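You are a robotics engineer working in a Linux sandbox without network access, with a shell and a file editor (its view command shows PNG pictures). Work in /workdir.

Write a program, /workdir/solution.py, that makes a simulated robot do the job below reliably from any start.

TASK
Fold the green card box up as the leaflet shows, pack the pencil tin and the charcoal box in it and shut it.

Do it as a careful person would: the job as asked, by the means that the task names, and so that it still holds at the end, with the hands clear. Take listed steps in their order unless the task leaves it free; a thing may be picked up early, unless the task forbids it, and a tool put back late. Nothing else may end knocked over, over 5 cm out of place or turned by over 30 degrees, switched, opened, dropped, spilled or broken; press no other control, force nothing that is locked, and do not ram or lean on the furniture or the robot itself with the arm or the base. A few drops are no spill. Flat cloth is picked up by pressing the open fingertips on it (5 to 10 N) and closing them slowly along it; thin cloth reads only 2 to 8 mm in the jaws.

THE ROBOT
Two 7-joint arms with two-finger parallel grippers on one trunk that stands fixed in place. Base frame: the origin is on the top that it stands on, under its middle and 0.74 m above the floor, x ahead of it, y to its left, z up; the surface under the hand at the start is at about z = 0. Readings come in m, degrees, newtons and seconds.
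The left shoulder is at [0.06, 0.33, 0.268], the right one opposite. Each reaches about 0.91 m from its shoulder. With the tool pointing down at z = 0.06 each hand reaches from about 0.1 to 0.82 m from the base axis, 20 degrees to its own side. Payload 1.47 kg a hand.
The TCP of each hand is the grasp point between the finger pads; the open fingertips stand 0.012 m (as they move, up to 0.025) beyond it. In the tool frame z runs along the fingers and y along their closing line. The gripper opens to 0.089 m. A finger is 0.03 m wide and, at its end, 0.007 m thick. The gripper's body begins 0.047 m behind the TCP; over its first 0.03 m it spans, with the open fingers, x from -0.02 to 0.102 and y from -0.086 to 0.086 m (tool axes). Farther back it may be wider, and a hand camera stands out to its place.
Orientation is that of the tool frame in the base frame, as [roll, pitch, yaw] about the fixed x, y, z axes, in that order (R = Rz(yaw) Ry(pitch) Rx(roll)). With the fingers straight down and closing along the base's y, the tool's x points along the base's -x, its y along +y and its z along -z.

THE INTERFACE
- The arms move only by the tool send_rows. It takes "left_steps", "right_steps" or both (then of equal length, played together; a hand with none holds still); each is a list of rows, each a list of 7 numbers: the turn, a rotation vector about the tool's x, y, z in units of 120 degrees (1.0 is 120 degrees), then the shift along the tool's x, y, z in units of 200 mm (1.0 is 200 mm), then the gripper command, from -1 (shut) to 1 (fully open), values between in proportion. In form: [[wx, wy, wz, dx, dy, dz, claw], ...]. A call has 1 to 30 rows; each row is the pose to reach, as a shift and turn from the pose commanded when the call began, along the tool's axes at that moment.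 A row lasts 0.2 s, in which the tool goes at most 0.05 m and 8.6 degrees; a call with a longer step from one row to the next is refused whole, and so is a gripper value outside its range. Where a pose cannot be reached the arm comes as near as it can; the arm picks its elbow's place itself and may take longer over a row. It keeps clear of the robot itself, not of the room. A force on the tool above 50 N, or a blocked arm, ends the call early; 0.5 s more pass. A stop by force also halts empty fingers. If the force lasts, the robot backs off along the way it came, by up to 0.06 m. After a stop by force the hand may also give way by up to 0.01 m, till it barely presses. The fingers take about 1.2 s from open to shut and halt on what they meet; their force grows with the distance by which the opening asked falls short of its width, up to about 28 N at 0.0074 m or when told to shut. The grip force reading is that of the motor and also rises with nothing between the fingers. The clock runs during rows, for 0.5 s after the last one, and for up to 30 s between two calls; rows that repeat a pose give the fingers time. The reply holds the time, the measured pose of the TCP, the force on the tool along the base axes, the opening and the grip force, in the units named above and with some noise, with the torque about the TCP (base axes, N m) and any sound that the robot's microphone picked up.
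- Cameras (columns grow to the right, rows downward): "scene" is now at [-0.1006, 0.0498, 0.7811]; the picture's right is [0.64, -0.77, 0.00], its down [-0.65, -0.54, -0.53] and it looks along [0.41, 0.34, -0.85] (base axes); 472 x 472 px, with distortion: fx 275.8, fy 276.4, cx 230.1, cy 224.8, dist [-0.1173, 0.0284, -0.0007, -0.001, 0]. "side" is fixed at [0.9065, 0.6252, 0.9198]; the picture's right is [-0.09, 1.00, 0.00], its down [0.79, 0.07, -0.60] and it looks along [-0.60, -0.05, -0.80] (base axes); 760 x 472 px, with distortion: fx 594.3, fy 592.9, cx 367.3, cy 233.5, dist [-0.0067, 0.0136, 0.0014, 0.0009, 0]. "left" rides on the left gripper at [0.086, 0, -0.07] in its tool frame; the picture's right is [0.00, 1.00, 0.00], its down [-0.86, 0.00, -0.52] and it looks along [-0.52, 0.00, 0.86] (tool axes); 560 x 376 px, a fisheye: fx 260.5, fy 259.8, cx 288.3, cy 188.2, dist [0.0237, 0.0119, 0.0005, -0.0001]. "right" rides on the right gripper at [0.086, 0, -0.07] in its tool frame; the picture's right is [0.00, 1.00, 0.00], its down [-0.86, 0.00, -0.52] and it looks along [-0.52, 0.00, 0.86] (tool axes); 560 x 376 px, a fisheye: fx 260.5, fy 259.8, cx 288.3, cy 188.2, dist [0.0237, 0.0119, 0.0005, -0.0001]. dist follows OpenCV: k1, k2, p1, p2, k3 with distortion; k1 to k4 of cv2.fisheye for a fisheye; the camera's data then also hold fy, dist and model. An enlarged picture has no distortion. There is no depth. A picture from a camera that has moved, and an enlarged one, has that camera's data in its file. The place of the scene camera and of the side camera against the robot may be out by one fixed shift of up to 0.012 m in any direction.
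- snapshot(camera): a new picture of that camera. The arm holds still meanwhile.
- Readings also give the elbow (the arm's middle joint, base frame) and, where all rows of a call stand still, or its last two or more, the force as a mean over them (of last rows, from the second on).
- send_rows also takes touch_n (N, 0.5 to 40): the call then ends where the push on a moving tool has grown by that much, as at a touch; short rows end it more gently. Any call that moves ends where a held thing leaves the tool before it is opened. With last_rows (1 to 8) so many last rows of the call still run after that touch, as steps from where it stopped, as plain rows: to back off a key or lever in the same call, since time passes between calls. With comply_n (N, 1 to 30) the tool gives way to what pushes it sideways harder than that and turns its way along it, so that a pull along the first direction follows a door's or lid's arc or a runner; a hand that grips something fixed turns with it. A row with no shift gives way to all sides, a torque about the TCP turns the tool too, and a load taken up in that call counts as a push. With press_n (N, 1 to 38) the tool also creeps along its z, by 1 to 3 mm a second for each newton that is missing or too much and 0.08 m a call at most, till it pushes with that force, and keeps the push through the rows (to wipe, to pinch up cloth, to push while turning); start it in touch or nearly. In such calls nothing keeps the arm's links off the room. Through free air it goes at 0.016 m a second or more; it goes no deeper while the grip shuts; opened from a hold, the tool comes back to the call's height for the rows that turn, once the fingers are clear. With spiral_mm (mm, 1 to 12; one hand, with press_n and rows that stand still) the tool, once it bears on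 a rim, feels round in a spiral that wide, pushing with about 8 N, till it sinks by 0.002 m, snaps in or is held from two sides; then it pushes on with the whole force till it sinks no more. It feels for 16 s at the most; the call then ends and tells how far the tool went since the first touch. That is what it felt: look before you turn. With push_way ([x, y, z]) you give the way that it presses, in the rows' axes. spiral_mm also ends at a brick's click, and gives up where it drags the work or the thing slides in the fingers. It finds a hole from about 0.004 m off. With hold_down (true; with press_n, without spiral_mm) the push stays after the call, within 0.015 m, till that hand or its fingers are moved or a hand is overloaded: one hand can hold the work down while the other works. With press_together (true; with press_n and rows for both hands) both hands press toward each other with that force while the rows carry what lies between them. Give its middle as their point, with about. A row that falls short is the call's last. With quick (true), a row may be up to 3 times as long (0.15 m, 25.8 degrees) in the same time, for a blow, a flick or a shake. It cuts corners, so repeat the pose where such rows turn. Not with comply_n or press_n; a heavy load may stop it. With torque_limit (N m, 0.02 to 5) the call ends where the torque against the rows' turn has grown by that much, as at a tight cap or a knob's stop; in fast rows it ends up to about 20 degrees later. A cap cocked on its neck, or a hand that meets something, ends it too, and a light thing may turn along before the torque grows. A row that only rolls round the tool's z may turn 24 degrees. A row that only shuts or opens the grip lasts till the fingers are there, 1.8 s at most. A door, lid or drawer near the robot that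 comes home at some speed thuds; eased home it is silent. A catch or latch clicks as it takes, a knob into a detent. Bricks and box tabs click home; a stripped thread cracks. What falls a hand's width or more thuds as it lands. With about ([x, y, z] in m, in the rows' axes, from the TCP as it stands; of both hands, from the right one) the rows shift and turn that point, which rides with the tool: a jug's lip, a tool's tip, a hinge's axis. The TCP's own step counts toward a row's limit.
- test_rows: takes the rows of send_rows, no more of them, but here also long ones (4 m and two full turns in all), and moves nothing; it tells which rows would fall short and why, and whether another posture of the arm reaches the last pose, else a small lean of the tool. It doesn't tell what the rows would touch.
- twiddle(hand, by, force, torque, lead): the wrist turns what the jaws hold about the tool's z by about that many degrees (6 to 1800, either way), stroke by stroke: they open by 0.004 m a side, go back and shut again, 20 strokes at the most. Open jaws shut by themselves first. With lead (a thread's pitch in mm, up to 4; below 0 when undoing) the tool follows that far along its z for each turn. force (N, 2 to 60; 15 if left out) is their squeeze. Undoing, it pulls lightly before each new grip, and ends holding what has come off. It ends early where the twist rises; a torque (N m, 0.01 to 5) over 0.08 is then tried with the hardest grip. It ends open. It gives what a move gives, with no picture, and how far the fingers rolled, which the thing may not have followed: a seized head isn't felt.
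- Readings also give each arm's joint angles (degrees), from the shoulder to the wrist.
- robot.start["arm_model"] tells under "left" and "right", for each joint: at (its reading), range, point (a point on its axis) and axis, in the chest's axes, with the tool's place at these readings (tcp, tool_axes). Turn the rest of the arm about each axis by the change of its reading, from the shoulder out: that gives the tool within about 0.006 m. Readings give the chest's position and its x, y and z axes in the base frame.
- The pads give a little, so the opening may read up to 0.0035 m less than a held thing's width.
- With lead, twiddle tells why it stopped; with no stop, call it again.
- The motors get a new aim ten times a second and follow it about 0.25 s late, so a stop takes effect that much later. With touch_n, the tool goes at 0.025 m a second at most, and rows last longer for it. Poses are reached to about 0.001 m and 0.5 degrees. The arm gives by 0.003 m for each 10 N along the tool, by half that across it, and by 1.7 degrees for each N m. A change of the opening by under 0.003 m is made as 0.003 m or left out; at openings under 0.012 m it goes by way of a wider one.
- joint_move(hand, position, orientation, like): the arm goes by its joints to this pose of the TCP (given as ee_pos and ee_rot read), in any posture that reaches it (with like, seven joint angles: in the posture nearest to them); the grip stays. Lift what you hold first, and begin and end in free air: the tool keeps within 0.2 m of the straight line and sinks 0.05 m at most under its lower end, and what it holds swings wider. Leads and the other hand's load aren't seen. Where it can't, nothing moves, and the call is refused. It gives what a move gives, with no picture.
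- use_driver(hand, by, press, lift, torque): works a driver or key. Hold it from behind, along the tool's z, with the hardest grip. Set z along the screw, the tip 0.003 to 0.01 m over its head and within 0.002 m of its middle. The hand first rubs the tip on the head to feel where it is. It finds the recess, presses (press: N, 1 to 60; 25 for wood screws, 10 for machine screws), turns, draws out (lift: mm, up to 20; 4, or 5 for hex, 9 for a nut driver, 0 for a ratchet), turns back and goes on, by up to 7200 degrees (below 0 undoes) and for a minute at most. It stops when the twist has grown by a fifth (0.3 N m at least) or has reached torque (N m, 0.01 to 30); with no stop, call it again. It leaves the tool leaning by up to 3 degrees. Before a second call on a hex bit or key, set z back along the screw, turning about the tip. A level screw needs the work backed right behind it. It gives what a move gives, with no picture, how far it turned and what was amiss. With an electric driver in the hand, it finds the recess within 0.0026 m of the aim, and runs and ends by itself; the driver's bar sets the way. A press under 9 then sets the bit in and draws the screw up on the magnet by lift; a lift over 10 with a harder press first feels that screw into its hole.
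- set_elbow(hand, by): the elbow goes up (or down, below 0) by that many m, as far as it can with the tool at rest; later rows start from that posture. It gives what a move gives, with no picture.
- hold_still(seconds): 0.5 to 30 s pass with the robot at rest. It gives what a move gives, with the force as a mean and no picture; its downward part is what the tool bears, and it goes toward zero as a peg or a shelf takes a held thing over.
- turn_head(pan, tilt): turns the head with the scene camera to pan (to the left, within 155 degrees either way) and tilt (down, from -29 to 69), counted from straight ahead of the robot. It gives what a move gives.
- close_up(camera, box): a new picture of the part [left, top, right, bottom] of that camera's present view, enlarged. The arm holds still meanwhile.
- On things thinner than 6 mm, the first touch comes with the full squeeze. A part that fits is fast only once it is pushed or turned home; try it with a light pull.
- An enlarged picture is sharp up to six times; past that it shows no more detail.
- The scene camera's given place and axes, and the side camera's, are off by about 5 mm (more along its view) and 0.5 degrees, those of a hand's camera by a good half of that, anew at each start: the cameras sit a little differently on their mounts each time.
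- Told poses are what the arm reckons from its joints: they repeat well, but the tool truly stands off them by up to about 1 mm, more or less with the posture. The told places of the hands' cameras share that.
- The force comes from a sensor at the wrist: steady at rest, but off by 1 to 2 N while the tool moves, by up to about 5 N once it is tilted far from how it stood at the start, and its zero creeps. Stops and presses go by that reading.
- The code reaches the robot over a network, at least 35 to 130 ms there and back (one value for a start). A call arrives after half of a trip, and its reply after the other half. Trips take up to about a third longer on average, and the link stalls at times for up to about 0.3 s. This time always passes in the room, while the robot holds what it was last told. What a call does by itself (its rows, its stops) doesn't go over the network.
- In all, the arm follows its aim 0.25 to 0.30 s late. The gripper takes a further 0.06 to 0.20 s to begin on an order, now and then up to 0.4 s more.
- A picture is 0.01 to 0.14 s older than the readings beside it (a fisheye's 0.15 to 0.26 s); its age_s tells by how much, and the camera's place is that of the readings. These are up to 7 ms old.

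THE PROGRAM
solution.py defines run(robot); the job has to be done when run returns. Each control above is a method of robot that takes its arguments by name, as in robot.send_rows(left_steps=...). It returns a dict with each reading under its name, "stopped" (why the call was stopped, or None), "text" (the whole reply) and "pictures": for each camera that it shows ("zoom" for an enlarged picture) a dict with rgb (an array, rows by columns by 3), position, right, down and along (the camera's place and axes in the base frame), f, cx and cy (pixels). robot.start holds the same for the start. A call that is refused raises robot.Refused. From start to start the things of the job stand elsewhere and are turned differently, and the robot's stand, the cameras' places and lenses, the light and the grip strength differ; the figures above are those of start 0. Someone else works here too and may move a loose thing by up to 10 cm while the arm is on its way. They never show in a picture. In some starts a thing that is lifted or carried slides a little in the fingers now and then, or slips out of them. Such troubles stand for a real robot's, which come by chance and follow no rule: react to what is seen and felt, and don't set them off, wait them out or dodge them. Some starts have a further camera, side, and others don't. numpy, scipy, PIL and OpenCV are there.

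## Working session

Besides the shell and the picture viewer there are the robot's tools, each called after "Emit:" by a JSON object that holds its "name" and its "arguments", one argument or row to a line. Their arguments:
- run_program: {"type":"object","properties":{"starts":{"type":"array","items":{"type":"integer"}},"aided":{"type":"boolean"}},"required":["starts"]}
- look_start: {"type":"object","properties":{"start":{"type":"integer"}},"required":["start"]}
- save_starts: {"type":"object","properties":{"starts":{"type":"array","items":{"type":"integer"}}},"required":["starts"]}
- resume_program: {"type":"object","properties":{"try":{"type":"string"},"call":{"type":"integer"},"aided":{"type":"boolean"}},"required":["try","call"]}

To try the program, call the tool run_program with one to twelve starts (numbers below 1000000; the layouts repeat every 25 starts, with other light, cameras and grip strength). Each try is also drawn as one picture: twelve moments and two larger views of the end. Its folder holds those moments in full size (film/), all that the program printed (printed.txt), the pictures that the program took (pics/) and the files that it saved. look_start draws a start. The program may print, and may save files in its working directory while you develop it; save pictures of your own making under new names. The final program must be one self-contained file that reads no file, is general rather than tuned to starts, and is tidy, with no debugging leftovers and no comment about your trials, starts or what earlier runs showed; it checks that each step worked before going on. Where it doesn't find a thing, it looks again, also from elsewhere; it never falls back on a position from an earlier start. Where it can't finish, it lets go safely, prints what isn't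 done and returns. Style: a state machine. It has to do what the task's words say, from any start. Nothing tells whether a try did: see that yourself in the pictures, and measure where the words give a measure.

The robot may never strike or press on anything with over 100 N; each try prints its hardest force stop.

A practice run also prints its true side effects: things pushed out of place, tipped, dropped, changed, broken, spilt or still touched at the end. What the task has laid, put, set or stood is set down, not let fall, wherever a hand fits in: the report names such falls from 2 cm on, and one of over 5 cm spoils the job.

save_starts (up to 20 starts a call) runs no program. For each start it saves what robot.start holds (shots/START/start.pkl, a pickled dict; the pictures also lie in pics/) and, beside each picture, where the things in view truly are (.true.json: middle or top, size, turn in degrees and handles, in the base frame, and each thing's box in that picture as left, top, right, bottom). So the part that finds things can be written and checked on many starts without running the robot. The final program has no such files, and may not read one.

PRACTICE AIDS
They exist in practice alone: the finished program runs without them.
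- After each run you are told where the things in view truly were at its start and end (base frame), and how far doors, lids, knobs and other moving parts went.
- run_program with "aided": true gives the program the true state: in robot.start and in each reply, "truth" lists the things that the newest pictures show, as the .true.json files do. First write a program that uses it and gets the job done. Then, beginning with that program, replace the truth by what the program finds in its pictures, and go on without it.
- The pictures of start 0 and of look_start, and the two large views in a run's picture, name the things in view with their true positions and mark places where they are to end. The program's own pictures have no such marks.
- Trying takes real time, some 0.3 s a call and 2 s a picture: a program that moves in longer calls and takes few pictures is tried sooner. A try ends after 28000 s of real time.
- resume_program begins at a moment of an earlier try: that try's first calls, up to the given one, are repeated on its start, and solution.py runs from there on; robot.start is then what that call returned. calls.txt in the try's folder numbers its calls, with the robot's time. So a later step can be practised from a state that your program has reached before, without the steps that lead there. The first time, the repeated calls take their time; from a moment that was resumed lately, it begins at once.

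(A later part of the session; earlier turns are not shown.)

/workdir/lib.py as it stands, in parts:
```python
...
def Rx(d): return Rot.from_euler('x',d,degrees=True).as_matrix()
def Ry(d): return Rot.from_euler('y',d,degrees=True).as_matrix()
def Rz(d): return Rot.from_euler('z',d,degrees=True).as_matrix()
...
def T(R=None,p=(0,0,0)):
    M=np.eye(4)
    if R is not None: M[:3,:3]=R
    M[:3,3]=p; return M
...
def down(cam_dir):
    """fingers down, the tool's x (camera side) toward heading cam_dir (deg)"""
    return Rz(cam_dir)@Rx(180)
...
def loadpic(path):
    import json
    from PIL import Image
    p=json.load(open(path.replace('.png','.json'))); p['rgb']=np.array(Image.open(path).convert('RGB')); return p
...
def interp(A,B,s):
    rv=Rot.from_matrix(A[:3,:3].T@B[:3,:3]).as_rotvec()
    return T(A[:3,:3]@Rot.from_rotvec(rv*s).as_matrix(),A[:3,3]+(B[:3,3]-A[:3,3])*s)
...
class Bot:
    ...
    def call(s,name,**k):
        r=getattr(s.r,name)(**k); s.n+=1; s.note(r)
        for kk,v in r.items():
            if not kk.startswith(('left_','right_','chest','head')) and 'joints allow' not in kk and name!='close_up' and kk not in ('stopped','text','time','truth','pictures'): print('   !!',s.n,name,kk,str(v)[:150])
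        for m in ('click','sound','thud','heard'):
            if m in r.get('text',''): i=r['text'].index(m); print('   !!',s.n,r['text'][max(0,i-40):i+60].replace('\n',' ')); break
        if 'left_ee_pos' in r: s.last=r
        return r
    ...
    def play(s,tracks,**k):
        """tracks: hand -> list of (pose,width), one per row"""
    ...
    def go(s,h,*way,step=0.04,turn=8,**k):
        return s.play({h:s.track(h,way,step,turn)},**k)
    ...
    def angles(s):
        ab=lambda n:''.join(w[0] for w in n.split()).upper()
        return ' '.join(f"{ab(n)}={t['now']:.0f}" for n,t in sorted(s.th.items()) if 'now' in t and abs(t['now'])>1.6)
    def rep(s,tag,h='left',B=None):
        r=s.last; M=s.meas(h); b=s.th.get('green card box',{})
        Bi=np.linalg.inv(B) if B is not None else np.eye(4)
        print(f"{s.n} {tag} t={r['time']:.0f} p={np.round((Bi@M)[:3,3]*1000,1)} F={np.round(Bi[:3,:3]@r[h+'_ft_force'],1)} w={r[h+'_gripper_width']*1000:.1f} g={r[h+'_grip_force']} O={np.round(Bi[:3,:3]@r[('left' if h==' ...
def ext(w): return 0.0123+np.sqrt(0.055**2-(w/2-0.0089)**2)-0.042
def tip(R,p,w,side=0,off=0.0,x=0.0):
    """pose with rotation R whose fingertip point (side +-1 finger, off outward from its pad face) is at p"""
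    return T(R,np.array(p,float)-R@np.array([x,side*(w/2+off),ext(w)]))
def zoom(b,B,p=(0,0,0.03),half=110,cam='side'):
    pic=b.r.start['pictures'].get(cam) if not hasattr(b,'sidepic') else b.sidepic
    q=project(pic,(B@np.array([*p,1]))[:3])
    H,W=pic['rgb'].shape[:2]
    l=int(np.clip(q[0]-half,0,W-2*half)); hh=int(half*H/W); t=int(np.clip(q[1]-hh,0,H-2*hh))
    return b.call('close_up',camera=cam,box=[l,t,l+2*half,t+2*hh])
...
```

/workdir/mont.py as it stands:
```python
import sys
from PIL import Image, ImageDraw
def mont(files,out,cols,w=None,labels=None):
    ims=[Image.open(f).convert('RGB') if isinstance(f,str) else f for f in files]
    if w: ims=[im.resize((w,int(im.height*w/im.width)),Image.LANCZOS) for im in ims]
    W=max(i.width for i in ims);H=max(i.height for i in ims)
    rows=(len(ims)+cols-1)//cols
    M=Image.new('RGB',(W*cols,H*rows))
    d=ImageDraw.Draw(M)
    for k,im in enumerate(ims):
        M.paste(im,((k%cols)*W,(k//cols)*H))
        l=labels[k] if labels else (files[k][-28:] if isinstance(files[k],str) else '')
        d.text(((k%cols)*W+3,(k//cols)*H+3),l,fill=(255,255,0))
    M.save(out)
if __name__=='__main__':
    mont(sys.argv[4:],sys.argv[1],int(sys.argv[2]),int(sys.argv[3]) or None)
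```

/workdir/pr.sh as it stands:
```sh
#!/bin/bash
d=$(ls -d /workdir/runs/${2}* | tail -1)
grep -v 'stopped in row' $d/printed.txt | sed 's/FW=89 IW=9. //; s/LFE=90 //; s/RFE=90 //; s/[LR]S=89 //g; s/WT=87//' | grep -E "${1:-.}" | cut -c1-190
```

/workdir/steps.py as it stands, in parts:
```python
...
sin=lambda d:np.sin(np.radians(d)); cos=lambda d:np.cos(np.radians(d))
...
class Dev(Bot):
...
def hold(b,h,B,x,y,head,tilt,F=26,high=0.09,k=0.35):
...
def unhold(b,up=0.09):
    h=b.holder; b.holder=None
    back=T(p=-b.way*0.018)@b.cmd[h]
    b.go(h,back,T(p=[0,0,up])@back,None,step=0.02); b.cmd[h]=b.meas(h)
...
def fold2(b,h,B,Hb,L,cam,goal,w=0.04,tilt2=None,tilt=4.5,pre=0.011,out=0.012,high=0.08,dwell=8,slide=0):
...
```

Emit:
{"name": "resume_program", "arguments": {
  "try": "050_start10",
  "call": 173,
  "aided": true
}}

```text
start 10: the program ran to its end; ended at 431 s after 18 calls; force stops 0; side effects: kit box lid is still touched; kit box front is still touched; picture: runs/051_start10/film.png
truly, at the start (base frame, m): green card box middle [0.368, 0.472, 0.002], turned 168.0 degrees; pencil tin middle [0.614, 0.692, 0.009], turned -17.0 degrees; green card box inside top [0.368, 0.47, 0.003], turned 168.0 degrees; charcoal box middle [0.121, 0.204, 0.009], turned -1.0 degrees; green card box lid flap middle [0.303, 0.175, 0.002], turned to 0.0 degrees (shut 90.0, open 0.0); green card box left lid wing middle [0.422, 0.244, 0.002], turned to 0.0 degrees (shut 90.0, open 0.0); green card box front wall middle [0.391, 0.575, 0.002], turned to -0.0 degrees (shut 90.0, open 0.0); green card box wall top middle [0.397, 0.603, 0.002], turned to -0.0 degrees (shut 90.0, open 0.0); green card box right front ear middle [0.282, 0.6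, 0.002], turned to -0.0 degrees (shut 90.0, open 0.0); green card box right side middle [0.259, 0.495, 0.002], turned to 0.0 degrees (shut 90.0, open 0.0); green card box inner wall middle [0.402, 0.629, 0.002], turned to 0.0 degrees (shut 90.0, open 0.0); green card box left front ear middle [0.499, 0.553, 0.002], turned to -0.0 degrees (shut 90.0, open 0.0); green card box left side middle [0.477, 0.448, 0.002], turned to 0.0 degrees (shut 90.0, open 0.0); green card box lid middle [0.324, 0.269, 0.002], turned to 0.0 degrees (shut 90.0, open 0.0); green card box back wall middle [0.345, 0.368, 0.002], turned to -0.0 degrees (shut 90.0, open 0.0); green card box leaflet middle [0.694, 0.276, 0.133], turned -121.0 degrees
truly, at the end (base frame, m): green card box middle [0.385, 0.466, 0.002], turned 165.0 degrees; pencil tin middle [0.614, 0.692, 0.009], turned -17.0 degrees; green card box inside top [0.384, 0.465, 0.003], turned 165.0 degrees; charcoal box middle [0.121, 0.204, 0.009], turned -1.0 degrees; green card box wall top middle [0.405, 0.542, 0.051], turned to 86.2 degrees (shut 90.0, open 0.0); green card box lid middle [0.381, 0.451, 0.08], turned to 72.1 degrees (shut 90.0, open 0.0); green card box front wall middle [0.405, 0.546, 0.026], turned to 89.4 degrees (shut 90.0, open 0.0); green card box inner wall middle [0.404, 0.539, 0.027], turned to 93.0 degrees (shut 90.0, open 0.0); green card box lid flap middle [0.4, 0.524, 0.091], turned to 99.9 degrees (shut 90.0, open 0.0); green card box right front ear middle [0.349, 0.557, 0.026], turned to 89.6 degrees (shut 90.0, open 0.0); green card box back wall middle [0.364, 0.385, 0.026], turned to 84.9 degrees (shut 90.0, open 0.0); green card box right lid wing middle [0.305, 0.482, 0.064], turned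 to 91.4 degrees (shut 90.0, open 0.0); green card box left lid wing middle [0.462, 0.441, 0.064], turned to 92.3 degrees (shut 90.0, open 0.0); green card box right back ear middle [0.308, 0.405, 0.026], turned to 89.2 degrees (shut 90.0, open 0.0); green card box left back ear middle [0.422, 0.375, 0.026], turned to 89.2 degrees (shut 90.0, open 0.0); green card box right side middle [0.301, 0.488, 0.026], turned to 89.4 degrees (shut 90.0, open 0.0)
truly, parts that move: green card box lid flap turns from 90 (shut) to 0 (open) degrees: 0 at the start, 0 to 167.7 on the way, 99.9 at the end; green card box left lid wing turns from 90 (shut) to 0 (open) degrees: 0 at the start, 0 to 92.4 on the way, 92.3 at the end; green card box front wall turns from 90 (shut) to 0 (open) degrees: -0 at the start, -0 to 90.5 on the way, 89.4 at the end; green card box wall top turns from 90 (shut) to 0 (open) degrees: -0 at the start, -0 to 86.7 on the way, 86.2 at the end; green card box right front ear turns from 90 (shut) to 0 (open) degrees: -0 at the start, -0 to 90 on the way, 89.6 at the end; green card box right side turns from 90 (shut) to 0 (open) degrees: 0 at the start, 0 to 89.4 on the way, 89.4 at the end; green card box inner wall turns from 90 (shut) to 0 (open) degrees: 0 at the start, 0 to 94.1 on the way, 93 at the end; green card box left front ear turns from 90 (shut) to 0 (open) degrees: -0 at the start, -0 to 90 on the way, 89.6 at the end
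LW=92 RS=89 WT=86  
5 (78, 22, 0.075) t=411 p=[  1.1 103.9 142.7] F=[ 0.3  0.9 -0.5] w=0.0 g=22.5 O=[ 0 -1  0] box=[384, 467, 2],165.0,0 | BW=78 FW=89 IW=93 LBE=89 LFE=90 LLW=92 LS=89 L=18 LF=100 RBE=89 RFE=90 RLW=92 RS=89 WT=86  
6 (90, 22, 0.07) t=412 p=[  0.6  79.8 136.3] F=[ 0.5  1.1 -0.4] w=0.0 g=22.0 O=[ 0 -1  0] box=[385, 466, 2],165.0,0 | BW=88 FW=89 IW=93 LBE=89 LFE=90 LLW=92 LS=89 L=20 LF=100 RBE=89 RFE=90 RLW=92 RS=89 WT=86  
7 (90, 40, 0.064) t=414 p=[  0.5  64.  123.1] F=[0.2 1.8 0.2] w=0.0 g=22.8 O=[ 0 -1  0] box=[385, 467, 2],165.0,0 | BW=90 FW=89 IW=93 LBE=90 LFE=90 LLW=92 LS=89 L=31 LF=100 RBE=90 RFE=90 RLW=92 RS=89 WT=86  
8 (90, 55, 0.06) t=416 p=[  0.2  54.3 110.2] F=[0.4 0.6 1.8] w=0.0 g=22.3 O=[ 0 -2  0] box=[385, 467, 2],165.0,0 | BW=90 FW=89 IW=93 LBE=90 LFE=90 LLW=92 LS=89 L=45 LF=100 RBE=90 RFE=90 RLW=92 RS=89 WT=86  
9 (90, 65, 0.06) t=417 p=[  0.4  47.8 102. ] F=[0.4 0.6 1.9] w=0.0 g=22.3 O=[ 0 -1  0] box=[385, 467, 2],165.0,0 | BW=90 FW=89 IW=93 LBE=90 LFE=90 LLW=92 LS=89 L=56 LF=100 RBE=90 RFE=90 RLW=92 RS=89 WT=86  
10 (90, 75, 0.062) t=419 p=[ 0.5 41.  92.5] F=[0.3 1.9 0.8] w=0.0 g=23.0 O=[ 0 -1  0] box=[385, 467, 2],165.0,0 | BW=90 FW=89 IW=93 LBE=90 LFE=90 LLW=92 LS=89 L=68 LF=100 RBE=90 RFE=90 RLW=92 RS=89 WT=86  
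11 (90, 83, 0.064) t=420 p=[ 0.6 36.3 84.8] F=[0.9 1.  0.9] w=0.0 g=22.8 O=[ 1 -1  0] box=[385, 467, 2],165.0,0 | BW=90 FW=89 IW=93 LBE=90 LFE=90 LLW=92 LS=89 L=77 LF=100 RBE=90 RFE=90 RLW=92 RS=89 WT=86  
12 (90, 90, 0.066) t=422 p=[ 0.5 32.9 77. ] F=[0.1 0.9 0.9] w=0.0 g=22.6 O=[ 0 -1  0] box=[385, 467, 2],165.0,0 | BW=90 FW=89 IW=93 LBE=90 LFE=90 LLW=92 LS=89 L=85 LF=100 RBE=90 RFE=90 RLW=91 RS=89 WT=86  
13 (90, 95, 0.068) t=424 p=[ 0.2 30.  71.7] F=[1.1 1.2 2.2] w=0.0 g=22.5 O=[ 0 -1  0] box=[385, 467, 2],165.0,0 | BW=90 FW=89 IW=93 LBE=90 LFE=90 LLW=92 LS=89 L=91 LF=100 RBE=90 RFE=90 RLW=91 RS=89 WT=86  
CALL 14
15 dwelt t=427 p=[ 0.2 30.1 71.2] F=[0.5 0.5 1.7] w=0.0 g=23.6 O=[ 0 -1  0] box=[385, 466, 2],165.0,0 | BW=90 FW=89 IW=93 LBE=90 LFE=90 LLW=92 LS=89 L=92 LF=100 RBE=90 RFE=90 RLW=91 RS=89 WT=86  
16 released t=429 p=[  0.3  30.3 100.8] F=[ 0.3  0.5 -0.3] w=0.0 g=22.8 O=[0 0 0] box=[385, 466, 2],165.0,0 | BW=85 FW=89 IW=93 LBE=89 LFE=90 LLW=92 LS=89 L=72 LF=100 RBE=89 RFE=90 RLW=91 RS=89 WT=86  
17 after t=431 p=[  0.3  30.3 100.8] F=[ 0.6  0.7 -0.4] w=0.0 g=23.0 O=[0 0 0] box=[385, 466, 2],165.0,0 | BW=85 FW=89 IW=93 LBE=89 LFE=90 LLW=92 LS=89 L=72 LF=100 RBE=89 RFE=90 RLW=91 RS=89 WT=86  
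CALL 18
```

```bash
cd /workdir && ./pr.sh | sed 's/LBE.*L=/L=/; s/RBE.*RLW/RLW/'; python3 mont.py /tmp/a.png 2 600 runs/051*/pics/*zoom.png
```

```text
2 backstop t=407 p=[   0.4 -106.9   51.4] F=[0.2 0.3 0.2] w=0.0 g=22.9 O=[0 0 0] box=[384, 464, 2],165.0,0 | BW=45 LLW=92 L=14 LF=100 RLW=92 WT=86  
4 (60, 22, 0.08) t=409 p=[  0.5 142.6 140.2] F=[ 0.5  0.5 -0.7] w=0.0 g=22.5 O=[0 0 0] box=[384, 466, 2],165.0,0 | BW=63 LLW=92 L=16 LF=100 RLW=92 WT=86  
5 (78, 22, 0.075) t=411 p=[  1.1 103.9 142.7] F=[ 0.3  0.9 -0.5] w=0.0 g=22.5 O=[ 0 -1  0] box=[384, 467, 2],165.0,0 | BW=78 L=18 LF=100 RLW=92 WT=86  
6 (90, 22, 0.07) t=412 p=[  0.6  79.8 136.3] F=[ 0.5  1.1 -0.4] w=0.0 g=22.0 O=[ 0 -1  0] box=[385, 466, 2],165.0,0 | BW=88 L=20 LF=100 RLW=92 WT=86  
7 (90, 40, 0.064) t=414 p=[  0.5  64.  123.1] F=[0.2 1.8 0.2] w=0.0 g=22.8 O=[ 0 -1  0] box=[385, 467, 2],165.0,0 | BW=90 L=31 LF=100 RLW=92 WT=86  
8 (90, 55, 0.06) t=416 p=[  0.2  54.3 110.2] F=[0.4 0.6 1.8] w=0.0 g=22.3 O=[ 0 -2  0] box=[385, 467, 2],165.0,0 | BW=90 L=45 LF=100 RLW=92 WT=86  
9 (90, 65, 0.06) t=417 p=[  0.4  47.8 102. ] F=[0.4 0.6 1.9] w=0.0 g=22.3 O=[ 0 -1  0] box=[385, 467, 2],165.0,0 | BW=90 L=56 LF=100 RLW=92 WT=86  
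10 (90, 75, 0.062) t=419 p=[ 0.5 41.  92.5] F=[0.3 1.9 0.8] w=0.0 g=23.0 O=[ 0 -1  0] box=[385, 467, 2],165.0,0 | BW=90 L=68 LF=100 RLW=92 WT=86  
11 (90, 83, 0.064) t=420 p=[ 0.6 36.3 84.8] F=[0.9 1.  0.9] w=0.0 g=22.8 O=[ 1 -1  0] box=[385, 467, 2],165.0,0 | BW=90 L=77 LF=100 RLW=92 WT=86  
12 (90, 90, 0.066) t=422 p=[ 0.5 32.9 77. ] F=[0.1 0.9 0.9] w=0.0 g=22.6 O=[ 0 -1  0] box=[385, 467, 2],165.0,0 | BW=90 L=85 LF=100 RLW=91 WT=86  
13 (90, 95, 0.068) t=424 p=[ 0.2 30.  71.7] F=[1.1 1.2 2.2] w=0.0 g=22.5 O=[ 0 -1  0] box=[385, 467, 2],165.0,0 | BW=90 L=91 LF=100 RLW=91 WT=86  
CALL 14
15 dwelt t=427 p=[ 0.2 30.1 71.2] F=[0.5 0.5 1.7] w=0.0 g=23.6 O=[ 0 -1  0] box=[385, 466, 2],165.0,0 | BW=90 L=92 LF=100 RLW=91 WT=86  
16 released t=429 p=[  0.3  30.3 100.8] F=[ 0.3  0.5 -0.3] w=0.0 g=22.8 O=[0 0 0] box=[385, 466, 2],165.0,0 | BW=85 L=72 LF=100 RLW=91 WT=86  
17 after t=431 p=[  0.3  30.3 100.8] F=[ 0.6  0.7 -0.4] w=0.0 g=23.0 O=[0 0 0] box=[385, 466, 2],165.0,0 | BW=85 L=72 LF=100 RLW=91 WT=86  
CALL 18
```

View /tmp/a.png

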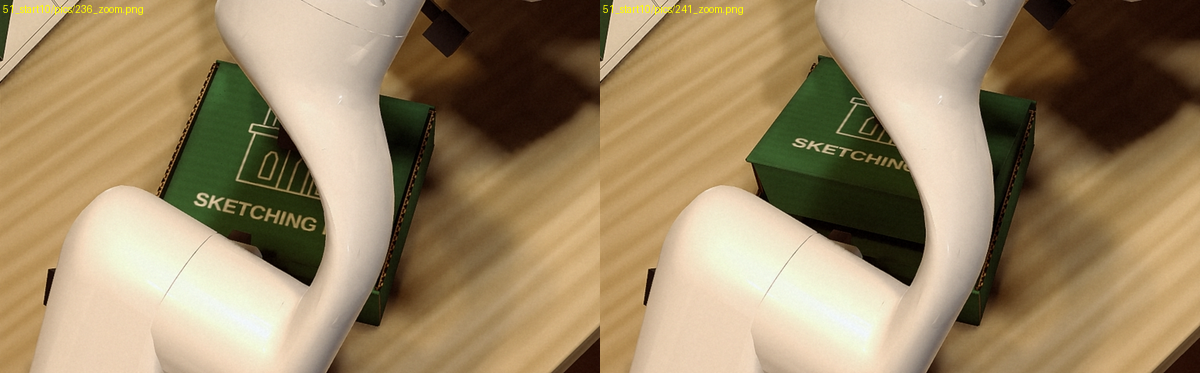

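```bash
cd /workdir
cat >> steps.py <<'E'
def raise_back(b,B,F='left',K='right',cam=180):
    G=lambda z,w:(B@tip(down(cam),[0,-0.0782,z],0),w)
    R=Rz(-90)@Ry(-45)@down(90); h=K
    def P(be,rho,lam=None):
        n=np.array([0,sin(be),-cos(be)])*0.008
        return (B@tip(R,np.array([0,0.0815+rho*cos(be),rho*sin(be)])+n,0),0)
    b.go(h,(B@tip(R,[0,0.33,0.1],0),0),B@tip(R,[0,0.33,0.015],0)); b.chk(h); b.go(h,B@tip(R,[0,0.265,0.015],0)); b.rep('under',h,B)
    b.go(F,G(0.03,0),None,step=0.015); b.rep('lowered',F,B)
    b.go(h,*[P(a,np.interp(a,[15,90],[0.185,0.11])) for a in np.linspace(15,110,17)],None,step=0.02); b.rep(f'back',h,B)
    b.call('hold_still',seconds=8.0); b.rep('dwelt',h,B)
    b.go(h,*[P(a,0.13) for a in (90,70,50,40)],None,step=0.02); b.rep('released',h,B)
def shut(b,B,F='left',K='right'):
    RL=Rx(25)@down(-90); Q=lambda y,z:(B@tip(RL,[0,y,z],0,x=-0.015),0)
    b.go(F,Q(-0.11,0.08),Q(-0.11,0.04),Q(-0.084,0.04)); b.chk(F); b.rep('backstop',F,B)
    def U(be,lam,d):
        ps=be+lam; return np.array([0.0815+0.0494*cos(be)+d*cos(ps)+0.0015*sin(ps),0.0015+0.0494*sin(be)+d*sin(ps)-0.0015*cos(ps)])
    def P(be,lam,d):
        u=U(be,lam,d); tilt=49; w=0.072
        if lam>=50: v=u-[0.0835,0.035]; tilt=np.degrees(np.arctan2(v[1],-v[0])); w=np.hypot(*v)
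        R=Rz(-90)@Ry(-tilt)@down(90); s=1 if R[2,1]>0 else -1
        return (B@tip(R,[0,*u],w,s,np.interp(be+lam,[125,145],[0.007,0])),w)
    def along(path):
        b.go(K,*[P(*(np.array(p)+(np.array(q)-p)*s)) for p,q in zip(path,path[1:]) for s in (.25,.5,.75,1)],None,step=0.02); b.rep(f'{path[-1]}',K,B)
    b.go(K,P(35,14,0.085)); b.chk(K)
    along([(45,14,0.085),(60,22,0.08),(78,22,0.075),(90,22,0.07)])
    along([(90,22,0.07),(90,40,0.064),(90,50,0.06)])
    along([(90,50,0.06),(90,60,0.06),(90,70,0.06)])
    b.go(F,Q(-0.115,0.05),Q(-0.115,0.08),Q(-0.095,0.085),Q(-0.08,0.078),None,step=0.01); b.rep('flap',F,B)
    b.go(F,Q(-0.068,0.075),None,step=0.005); b.rep('flap in',F,B); zoom(b,B,p=(0,0,0.03),half=110)
    b.play({F:[Q(-0.068-0.002*s,0.075-0.017*s) for s in np.linspace(0,1,8)]+[Q(-0.07,0.058)],K:[P(90,70+9*s,0.06) for s in np.linspace(0,1,8)]+[P(90,79,0.06)]}); b.rep('tucked',F,B)
    b.go(F,Q(-0.09,0.06),None,step=0.005); b.rep('let go',F,B); zoom(b,B,p=(0,0,0.03),half=110)
    b.go(F,Q(-0.09,0.105),Q(-0.04,0.105),Q(-0.04,0.075),step=0.02); b.go(F,Q(-0.04,0.062),None,step=0.004); b.rep('pressed',F,B)
    b.go(F,Q(-0.04,0.057),None,step=0.004); b.rep('pressed',F,B)
    b.call('hold_still',seconds=8.0); b.rep('dwelt',F,B)
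    b.go(K,T(p=B[:3,:3]@[0,0.05,0.05])@b.cmd[K],None,step=0.01); b.rep('back free',K,B)
    b.go(F,Q(-0.04,0.12),None,step=0.01); b.rep('free',F,B)
    for i in range(3): b.call('hold_still',seconds=5.0); b.rep('after',F,B)
    zoom(b,B,p=(0,0,0.03),half=110)
E
cat > solution.py <<'E'
import sys; sys.path.insert(0,'/workdir')
from steps import *
def run(robot):
    b=Dev(robot); h='left'; b.sidepic=loadpic('/workdir/shots/10/pics/000_side.png'); B=b.B()
    b.go(h,B@tip(down(180),[0,0.0,0.14],0),B@tip(down(90),[0,0.0,0.14],0)); b.chk(h)
    b.go('right',B@tip(down(0),[0,0.36,0.14],0)); b.chk('right')
    hold(b,h,B,0,0.18,90,47,high=0.1); B=b.B()
    fold2(b,'right',B,T(Rz(90),[0,0.2837,0]),0.0403,-1,112,w=0.03,tilt2=16,dwell=1)
    unhold(b,0.11); B=b.B(); print('CALL',b.n)
    b.go('right',B@tip(down(0),[0,0.48,0.14],0)); b.chk('right')
    G=lambda z,w:(B@tip(down(180),[0,-0.0782,z],0),w)
    b.go(h,G(0.12,0.035)); b.chk(h); b.go(h,G(0.03,0.035)); b.go(h,G(0.03,0),None); b.rep('grip',h,B)
    B=T(Rz(165),[0.385,0.465,0]); b.go(h,G(0.07,0),None,step=0.015); b.rep('lifted',h,B)
    raise_back(b,B); b.go(h,G(0.03,0.035),None,G(0.09,0.035)); B=b.B(); print('CALL',b.n)
    shut(b,B)
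E
```

```text
(no output)
```

Emit:
{"name": "resume_program", "arguments": {
  "try": "049_start10",
  "call": 138,
  "aided": true
}}

```text
start 10: the program ran to its end; ended at 453 s after 55 calls; force stops 0; side effects: kit box lid is still touched; picture: runs/052_start10/film.png
truly, at the start (base frame, m): green card box middle [0.368, 0.472, 0.002], turned 168.0 degrees; pencil tin middle [0.614, 0.692, 0.009], turned -17.0 degrees; green card box inside top [0.368, 0.47, 0.003], turned 168.0 degrees; charcoal box middle [0.121, 0.204, 0.009], turned -1.0 degrees; green card box lid flap middle [0.303, 0.175, 0.002], turned to 0.0 degrees (shut 90.0, open 0.0); green card box left lid wing middle [0.422, 0.244, 0.002], turned to 0.0 degrees (shut 90.0, open 0.0); green card box front wall middle [0.391, 0.575, 0.002], turned to -0.0 degrees (shut 90.0, open 0.0); green card box wall top middle [0.397, 0.603, 0.002], turned to -0.0 degrees (shut 90.0, open 0.0); green card box right front ear middle [0.282, 0.6, 0.002], turned to -0.0 degrees (shut 90.0, open 0.0); green card box right side middle [0.259, 0.495, 0.002], turned to 0.0 degrees (shut 90.0, open 0.0); green card box inner wall middle [0.402, 0.629, 0.002], turned to 0.0 degrees (shut 90.0, open 0.0); green card box left front ear middle [0.499, 0.553, 0.002], turned to -0.0 degrees (shut 90.0, open 0.0); green card box left side middle [0.477, 0.448, 0.002], turned to 0.0 degrees (shut 90.0, open 0.0); green card box lid middle [0.324, 0.269, 0.002], turned to 0.0 degrees (shut 90.0, open 0.0); green card box back wall middle [0.345, 0.368, 0.002], turned to -0.0 degrees (shut 90.0, open 0.0); green card box leaflet middle [0.694, 0.276, 0.133], turned -121.0 degrees
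truly, at the end (base frame, m): green card box middle [0.385, 0.472, 0.002], turned 165.0 degrees; pencil tin middle [0.614, 0.692, 0.009], turned -17.0 degrees; green card box inside top [0.385, 0.47, 0.003], turned 165.0 degrees; charcoal box middle [0.121, 0.204, 0.009], turned -1.0 degrees; green card box lid middle [0.362, 0.383, 0.081], turned to 103.8 degrees (shut 90.0, open 0.0); green card box wall top middle [0.405, 0.548, 0.051], turned to 84.6 degrees (shut 90.0, open 0.0); green card box lid flap middle [0.376, 0.438, 0.149], turned to 59.5 degrees (shut 90.0, open 0.0); green card box right lid wing middle [0.29, 0.42, 0.075], turned to 98.8 degrees (shut 90.0, open 0.0); green card box back wall middle [0.358, 0.37, 0.008], turned to 15.0 degrees (shut 90.0, open 0.0); green card box inner wall middle [0.404, 0.544, 0.027], turned to 94.5 degrees (shut 90.0, open 0.0); green card box front wall middle [0.406, 0.551, 0.026], turned to 89.4 degrees (shut 90.0, open 0.0); green card box right front ear middle [0.35, 0.562, 0.027], turned to 89.6 degrees (shut 90.0, open 0.0); green card box left back ear middle [0.442, 0.4, 0.026], turned to 149.0 degrees (shut 90.0, open 0.0); green card box right back ear middle [0.301, 0.438, 0.026], turned to 150.0 degrees (shut 90.0, open 0.0); green card box right side middle [0.301, 0.494, 0.026], turned to 88.9 degrees (shut 90.0, open 0.0); green card box left side middle [0.469, 0.449, 0.026], turned to 88.9 degrees (shut 90.0, open 0.0)
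truly, parts that move: green card box lid flap turns from 90 (shut) to 0 (open) degrees: 0 at the start, 0 to 108.8 on the way, 59.5 at the end; green card box left lid wing turns from 90 (shut) to 0 (open) degrees: 0 at the start, 0 to 104.5 on the way, 99.2 at the end; green card box front wall turns from 90 (shut) to 0 (open) degrees: -0 at the start, -0 to 90.5 on the way, 89.4 at the end; green card box wall top turns from 90 (shut) to 0 (open) degrees: -0 at the start, -0 to 86.7 on the way, 84.6 at the end; green card box right front ear turns from 90 (shut) to 0 (open) degrees: -0 at the start, -0 to 90 on the way, 89.6 at the end; green card box right side turns from 90 (shut) to 0 (open) degrees: 0 at the start, 0 to 89.4 on the way, 88.9 at the end; green card box inner wall turns from 90 (shut) to 0 (open) degrees: 0 at the start, 0 to 95.9 on the way, 94.5 at the end; green card box left front ear turns from 90 (shut) to 0 (open) degrees: -0 at the start, -0 to 90 on the way, 89.6 at the end
LW=102 LS=89 L=126 LF=51 RBE=171 RFE=90 RLW=102 RS=89 WT=85  
40 flap t=412 p=[   0.6 -106.9   95.6] F=[ 0.1 -0.2 -0.1] w=0.0 g=20.5 O=[0 1 3] box=[386, 471, 2],165.0,0 | BW=26 FW=89 IW=94 LBE=171 LFE=90 LLW=102 LS=89 L=126 LF=51 RBE=171 RFE=90 RLW=102 RS=89 WT=85  
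41 flap in t=414 p=[  0.5 -94.9  92.4] F=[-0.1 -0.1 -0.3] w=0.0 g=20.6 O=[0 1 3] box=[385, 471, 2],165.0,0 | BW=26 FW=89 IW=94 LBE=171 LFE=90 LLW=102 LS=89 L=126 LF=51 RBE=171 RFE=90 RLW=102 RS=89 WT=85  
43 tucked t=416 p=[ -0.2 -97.3  75.3] F=[0.2 0.3 0. ] w=0.0 g=20.3 O=[0 1 6] box=[385, 471, 2],165.0,0 | BW=29 FW=89 IW=94 LBE=172 LFE=90 LLW=102 LS=89 L=127 LF=51 RBE=172 RFE=90 RLW=102 RS=89 WT=85  
44 let go t=418 p=[   0.9 -117.2   77.8] F=[0.2 0.1 0. ] w=0.0 g=20.8 O=[0 0 6] box=[385, 471, 2],165.0,0 | BW=30 FW=89 IW=94 LBE=172 LFE=90 LLW=102 LS=89 L=127 LF=51 RBE=172 RFE=90 RLW=102 RS=89 WT=85  
47 pressed t=422 p=[  0.3 -67.3  79.2] F=[-0.1 -0.7  0.9] w=0.0 g=21.8 O=[0 0 5] box=[385, 471, 2],165.0,0 | BW=30 FW=89 IW=94 LBE=172 LFE=90 LLW=103 LS=89 L=127 LF=75 RBE=172 RFE=90 RLW=102 RS=89 WT=85  
48 pressed t=423 p=[  0.7 -67.1  74.2] F=[-0.9 -0.9  0.6] w=0.0 g=22.0 O=[0 0 5] box=[385, 471, 2],165.0,0 | BW=30 FW=89 IW=94 LBE=172 LFE=90 LLW=103 LS=89 L=127 LF=80 RBE=172 RFE=90 RLW=103 RS=89 WT=85  
49 dwelt t=432 p=[  0.8 -67.   74.2] F=[-0.2 -0.6  0.4] w=0.0 g=21.9 O=[1 0 5] box=[385, 471, 2],165.0,0 | BW=30 FW=89 IW=94 LBE=172 LFE=90 LLW=103 LS=89 L=127 LF=80 RBE=172 RFE=90 RLW=103 RS=89 WT=85  
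50 back free t=434 p=[  0.1 111.8 115.7] F=[ 0.4  0.  -0.3] w=66.9 g=0.0 O=[0 0 1] box=[385, 470, 2],165.0,0 | BW=30 FW=89 IW=94 LBE=172 LFE=90 LLW=102 LS=89 L=126 LF=79 RBE=172 RFE=90 RLW=102 RS=89 WT=85  
51 free t=436 p=[  0.9 -66.5 137.2] F=[ 0.   0.2 -0.3] w=0.0 g=20.6 O=[0 0 0] box=[385, 471, 2],165.0,0 | BW=15 FW=89 IW=94 LBE=149 LFE=90 LLW=99 LS=89 L=104 LF=60 RBE=150 RFE=90 RLW=99 RS=89 WT=85  
52 after t=442 p=[  0.8 -66.5 137.1] F=[ 0.   0.3 -0.2] w=0.0 g=20.6 O=[0 1 0] box=[385, 471, 2],165.0,0 | BW=15 FW=89 IW=94 LBE=149 LFE=90 LLW=99 LS=89 L=104 LF=60 RBE=150 RFE=90 RLW=99 RS=89 WT=85  
53 after t=447 p=[  0.8 -66.5 137.1] F=[-0.   0.4 -0.4] w=0.0 g=20.7 O=[1 0 0] box=[385, 472, 2],165.0,0 | BW=15 FW=89 IW=94 LBE=149 LFE=90 LLW=99 LS=89 L=104 LF=60 RBE=150 RFE=90 RLW=99 RS=89 WT=85  
54 after t=453 p=[  0.8 -66.5 137.1] F=[ 0.   0.2 -0.1] w=0.0 g=20.5 O=[1 0 0] box=[385, 472, 2],165.0,0 | BW=15 FW=89 IW=94 LBE=149 LFE=90 LLW=99 LS=89 L=104 LF=60 RBE=150 RFE=90 RLW=99 RS=89 WT=85
```

```bash
cd /workdir && ./pr.sh | sed 's/LBE=.. //; s/RBE=.. //; s/WT=..//' | tail -32; python3 mont.py /tmp/a.png 3 500 runs/052*/pics/*zoom.png
```

```text
13 set t=344 p=[35.1 -0.  28.5] F=[ 0.7 -1.3  2.4] w=28.9 g=0.2 O=[-1 -2 29] box=[451, 599, 2],168.0,0 | LLW=92 LF=5 RLW=92   
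14 lift 39 z0=0.0007 t=348 p=[ 8.7  0.7 54.7] F=[ 7.9 -0.8  3.4] w=31.5 g=4.4 O=[-3 -1 28] box=[451, 601, 2],169.0,0 | LLW=92 LF=52 RLW=92   
15 upright t=349 p=[-3.8  0.5 55.9] F=[ 3.7 -0.2 -0.1] w=30.8 g=1.4 O=[-4 -1 28] box=[451, 601, 2],169.0,0 | LLW=92 LF=81 RLW=92   
16 over 112 t=352 p=[-14.8   0.4  56. ] F=[ 3.8 -0.  -0.2] w=30.8 g=2.0 O=[-3 -1 28] box=[451, 601, 2],169.0,0 | LLW=92 LF=103 RLW=92   
17 more 117 est 113.0 t=353 p=[-17.3   0.4  55.6] F=[ 3.8 -0.   0.1] w=30.8 g=1.6 O=[-3 -1 28] box=[451, 601, 2],169.0,0 | LLW=92 LF=109 RLW=92   
18 dwelt est 113.1 t=354 p=[-17.3   0.4  55.5] F=[ 3.4  0.2 -0.1] w=30.8 g=1.2 O=[-3 -1 28] box=[451, 601, 2],169.0,0 | LLW=92 LF=109 RLW=92   
19 free t=356 p=[  4.8   0.1 108.5] F=[ 0.  -0.1 -0.8] w=30.0 g=0.2 O=[-3 -1 28] box=[451, 601, 2],169.0,0 | LLW=92 LF=59 RLW=92   
CALL 20
24 grip t=367 p=[ -0.6 -78.1  54.7] F=[-0.4 -0.2  0. ] w=9.7 g=27.5 O=[ 0  0 -1] box=[449, 598, 2],168.0,0 | FW=90 IW=94 LLW=92 LF=59 RLW=92   
25 lifted t=370 p=[ -0.4 -78.   95. ] F=[-0.1  0.2 -0.7] w=9.7 g=28.0 O=[0 0 0] box=[385, 464, 41],165.0,0 | FW=90 IW=94 LLW=92 LF=59 RLW=92   
27 under t=373 p=[ -0.8 287.9  29.4] F=[ 0.  11.9 -0.7] w=0.0 g=22.7 O=[  1 -11  -1] box=[388, 474, 39],165.0,4 | FW=90 IW=96 LLW=92 L=4 LF=70 RLW=92   
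28 lowered t=375 p=[ -0.3 -80.5  56.1] F=[-0.1 -3.4  0. ] w=9.7 g=28.2 O=[1 4 0] box=[385, 468, 2],165.0,0 | FW=90 IW=96 LLW=92 L=8 LF=75 RLW=92   
30 back t=380 p=[  0.3  69.3 123.1] F=[ 0.4  2.1 -0.3] w=0.0 g=23.0 O=[ 0 -2  0] box=[384, 465, 2],165.0,0 | BW=28 FW=90 IW=96 LLW=104 L=105 LF=51 RLW=104   
31 dwelt t=388 p=[  0.2  69.3 123.1] F=[ 0.5  1.8 -0.2] w=0.0 g=23.1 O=[ 0 -1  0] box=[384, 465, 2],165.0,0 | BW=28 FW=90 IW=96 LLW=104 L=105 LF=51 RLW=104   
32 released t=391 p=[ -0.  203.6  94.4] F=[ 0.3  0.4 -0.5] w=0.0 g=22.9 O=[0 0 0] box=[384, 465, 2],165.0,0 | BW=11 FW=90 IW=96 LLW=92 L=58 LF=51 RLW=92   
CALL 33
34 backstop t=397 p=[  -0.1 -108.8   55.8] F=[-0.5  0.2 -0.1] w=0.0 g=20.6 O=[0 0 0] box=[384, 465, 2],165.0,0 | BW=11 LLW=92 L=58 LF=51 RLW=92   
36 (90, 22, 0.07) t=402 p=[ -0.4  99.4 100.3] F=[0.1 6.5 5.1] w=73.9 g=2.5 O=[ 0 -5  0] box=[385, 469, 2],165.0,0 | BW=25 FW=90 IW=94 LBE=120 LLW=93 L=87 LF=51 RBE=128 RLW=93   
38 (90, 50, 0.06) t=406 p=[ 0.1 76.2 72.1] F=[-0.2  4.   1.7] w=74.9 g=1.9 O=[ 0 -3  0] box=[386, 471, 2],165.0,0 | BW=23 FW=90 IW=94 LBE=170 LLW=103 L=126 LF=51 RBE=170 RLW=102   
39 (90, 70, 0.06) t=409 p=[-0.4 64.8 72. ] F=[-0.2  2.3  3.3] w=69.9 g=1.5 O=[ 0 -3 -1] box=[386, 471, 2],165.0,0 | BW=26 FW=90 IW=94 LBE=171 LLW=102 L=126 LF=51 RBE=171 RLW=102   
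40 flap t=412 p=[   0.6 -106.9   95.6] F=[ 0.1 -0.2 -0.1] w=0.0 g=20.5 O=[0 1 3] box=[386, 471, 2],165.0,0 | BW=26 LBE=171 LLW=102 L=126 LF=51 RBE=171 RLW=102   
41 flap in t=414 p=[  0.5 -94.9  92.4] F=[-0.1 -0.1 -0.3] w=0.0 g=20.6 O=[0 1 3] box=[385, 471, 2],165.0,0 | BW=26 LBE=171 LLW=102 L=126 LF=51 RBE=171 RLW=102   
43 tucked t=416 p=[ -0.2 -97.3  75.3] F=[0.2 0.3 0. ] w=0.0 g=20.3 O=[0 1 6] box=[385, 471, 2],165.0,0 | BW=29 LBE=172 LLW=102 L=127 LF=51 RBE=172 RLW=102   
44 let go t=418 p=[   0.9 -117.2   77.8] F=[0.2 0.1 0. ] w=0.0 g=20.8 O=[0 0 6] box=[385, 471, 2],165.0,0 | BW=30 LBE=172 LLW=102 L=127 LF=51 RBE=172 RLW=102   
47 pressed t=422 p=[  0.3 -67.3  79.2] F=[-0.1 -0.7  0.9] w=0.0 g=21.8 O=[0 0 5] box=[385, 471, 2],165.0,0 | BW=30 LBE=172 LLW=103 L=127 LF=75 RBE=172 RLW=102   
48 pressed t=423 p=[  0.7 -67.1  74.2] F=[-0.9 -0.9  0.6] w=0.0 g=22.0 O=[0 0 5] box=[385, 471, 2],165.0,0 | BW=30 LBE=172 LLW=103 L=127 LF=80 RBE=172 RLW=103   
49 dwelt t=432 p=[  0.8 -67.   74.2] F=[-0.2 -0.6  0.4] w=0.0 g=21.9 O=[1 0 5] box=[385, 471, 2],165.0,0 | BW=30 LBE=172 LLW=103 L=127 LF=80 RBE=172 RLW=103   
50 back free t=434 p=[  0.1 111.8 115.7] F=[ 0.4  0.  -0.3] w=66.9 g=0.0 O=[0 0 1] box=[385, 470, 2],165.0,0 | BW=30 LBE=172 LLW=102 L=126 LF=79 RBE=172 RLW=102   
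51 free t=436 p=[  0.9 -66.5 137.2] F=[ 0.   0.2 -0.3] w=0.0 g=20.6 O=[0 0 0] box=[385, 471, 2],165.0,0 | BW=15 LBE=149 LLW=99 L=104 LF=60 RBE=150 RLW=99   
52 after t=442 p=[  0.8 -66.5 137.1] F=[ 0.   0.3 -0.2] w=0.0 g=20.6 O=[0 1 0] box=[385, 471, 2],165.0,0 | BW=15 LBE=149 LLW=99 L=104 LF=60 RBE=150 RLW=99   
53 after t=447 p=[  0.8 -66.5 137.1] F=[-0.   0.4 -0.4] w=0.0 g=20.7 O=[1 0 0] box=[385, 472, 2],165.0,0 | BW=15 LBE=149 LLW=99 L=104 LF=60 RBE=150 RLW=99   
54 after t=453 p=[  0.8 -66.5 137.1] F=[ 0.   0.2 -0.1] w=0.0 g=20.5 O=[1 0 0] box=[385, 472, 2],165.0,0 | BW=15 LBE=149 LLW=99 L=104 LF=60 RBE=150 RLW=99   
```

View /tmp/a.png

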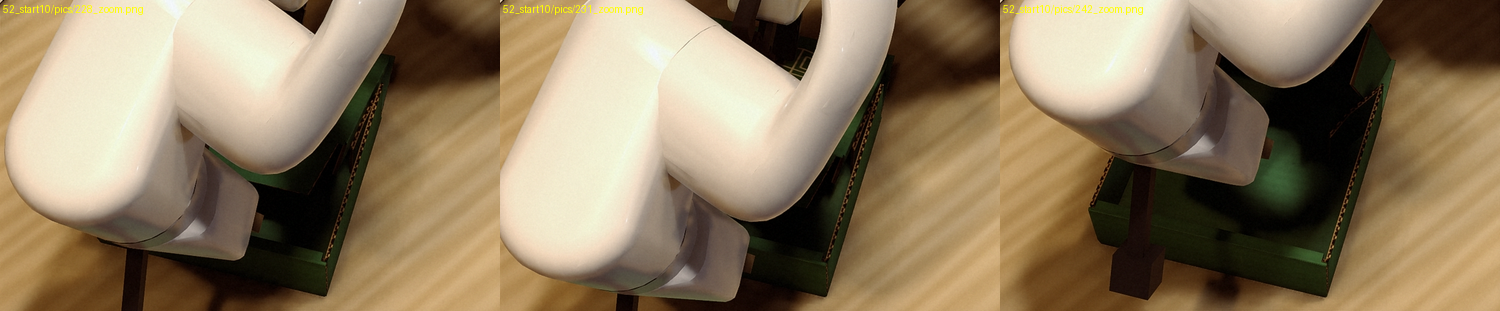

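```bash
cd /workdir && python3 - <<'E'
s=open('steps.py').read()
i=s.index('def raise_back'); j=s.index('def shut')
s=s[:i]+'''def raise_back(b,B,F='left',K='right',cam=180):
    G=lambda z,w:(B@tip(down(cam),[0,-0.0782,z],0),w)
    R=Rz(-90)@Ry(-50)@down(90); h=K
    P=lambda y,z:(B@tip(R,[0,y,z],0),0)
    b.go(F,G(0.115,0),step=0.02)
    b.go(h,P(0.35,0.1),P(0.35,0.015)); b.chk(h); b.go(h,P(0.268,0.015),None); b.rep('under',h,B)
    b.go(F,G(0.03,0),None,step=0.015); b.rep('lowered',F,B)
    for pts in (((0.268,0.03),(0.262,0.055),(0.245,0.085)),((0.22,0.11),(0.19,0.13),(0.165,0.135)),((0.16,0.1),(0.145,0.06),(0.135,0.03)),((0.115,0.033),(0.10,0.038)),((0.085,0.04),)):
        b.go(h,*[P(*p) for p in pts],None,step=0.012); b.rep(f'back {pts[-1]}',h,B)
    b.call('hold_still',seconds=8.0); b.rep('dwelt',h,B)
    b.go(h,P(0.13,0.04),P(0.18,0.06),P(0.21,0.08),None,step=0.02); b.rep('released',h,B)
'''+s[j:]
s=s.replace("    b.go(K,P(35,14,0.085)); b.chk(K)\n    along([(45,14,0.085),(60,22,0.08),(78,22,0.075),(90,22,0.07)])","    b.go(K,P(35,14,0.085)); b.chk(K)\n    along([(45,14,0.075),(60,22,0.06),(78,22,0.055),(90,22,0.055)])").replace("along([(90,22,0.07),(90,40,0.064),(90,50,0.06)])","along([(90,22,0.055),(90,40,0.057),(90,50,0.06)])")
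open('steps.py','w').write(s)
E
cat > solution.py <<'E'
import sys; sys.path.insert(0,'/workdir')
from steps import *
def run(robot):
    b=Dev(robot); h='left'; b.sidepic=loadpic('/workdir/shots/10/pics/000_side.png'); b.w[h]=0
    G=lambda z,w:(B@tip(down(180),[0,-0.0782,z],0),w)
    B=T(Rz(165),[0.385,0.465,0])
    raise_back(b,B); b.go(h,G(0.03,0.035),None,G(0.09,0.035)); B=b.B(); print('CALL',b.n)
    shut(b,B)
E
sed -i 's/print(f"{s.n} {tag} t=/print(f"{s.n} {tag} t=/' lib.py
python3 - <<'E'
s=open('/workdir/lib.py').read()
s=s.replace("""if 'now' in t and abs(t['now'])>1.6)""","""if 'now' in t and abs(t['now'])>1.6 and (abs(t['now']-90)>4.6 or n in('lid','back wall','lid flap')))""")
s=s.replace("r['stopped'] or '',r.get('sound') or r.get('sounds') or '')","(r['stopped'] or '')[:50])")
s=s.replace("if not kk.startswith(('left_','right_','chest','head'))","if not kk.startswith(('left_','right_','chest','head ','stopped'))")
s=s.replace("for m in ('click','sound','thud','heard'):","for m in ():")
open('/workdir/lib.py','w').write(s)
E
```

```text
(no output)
```

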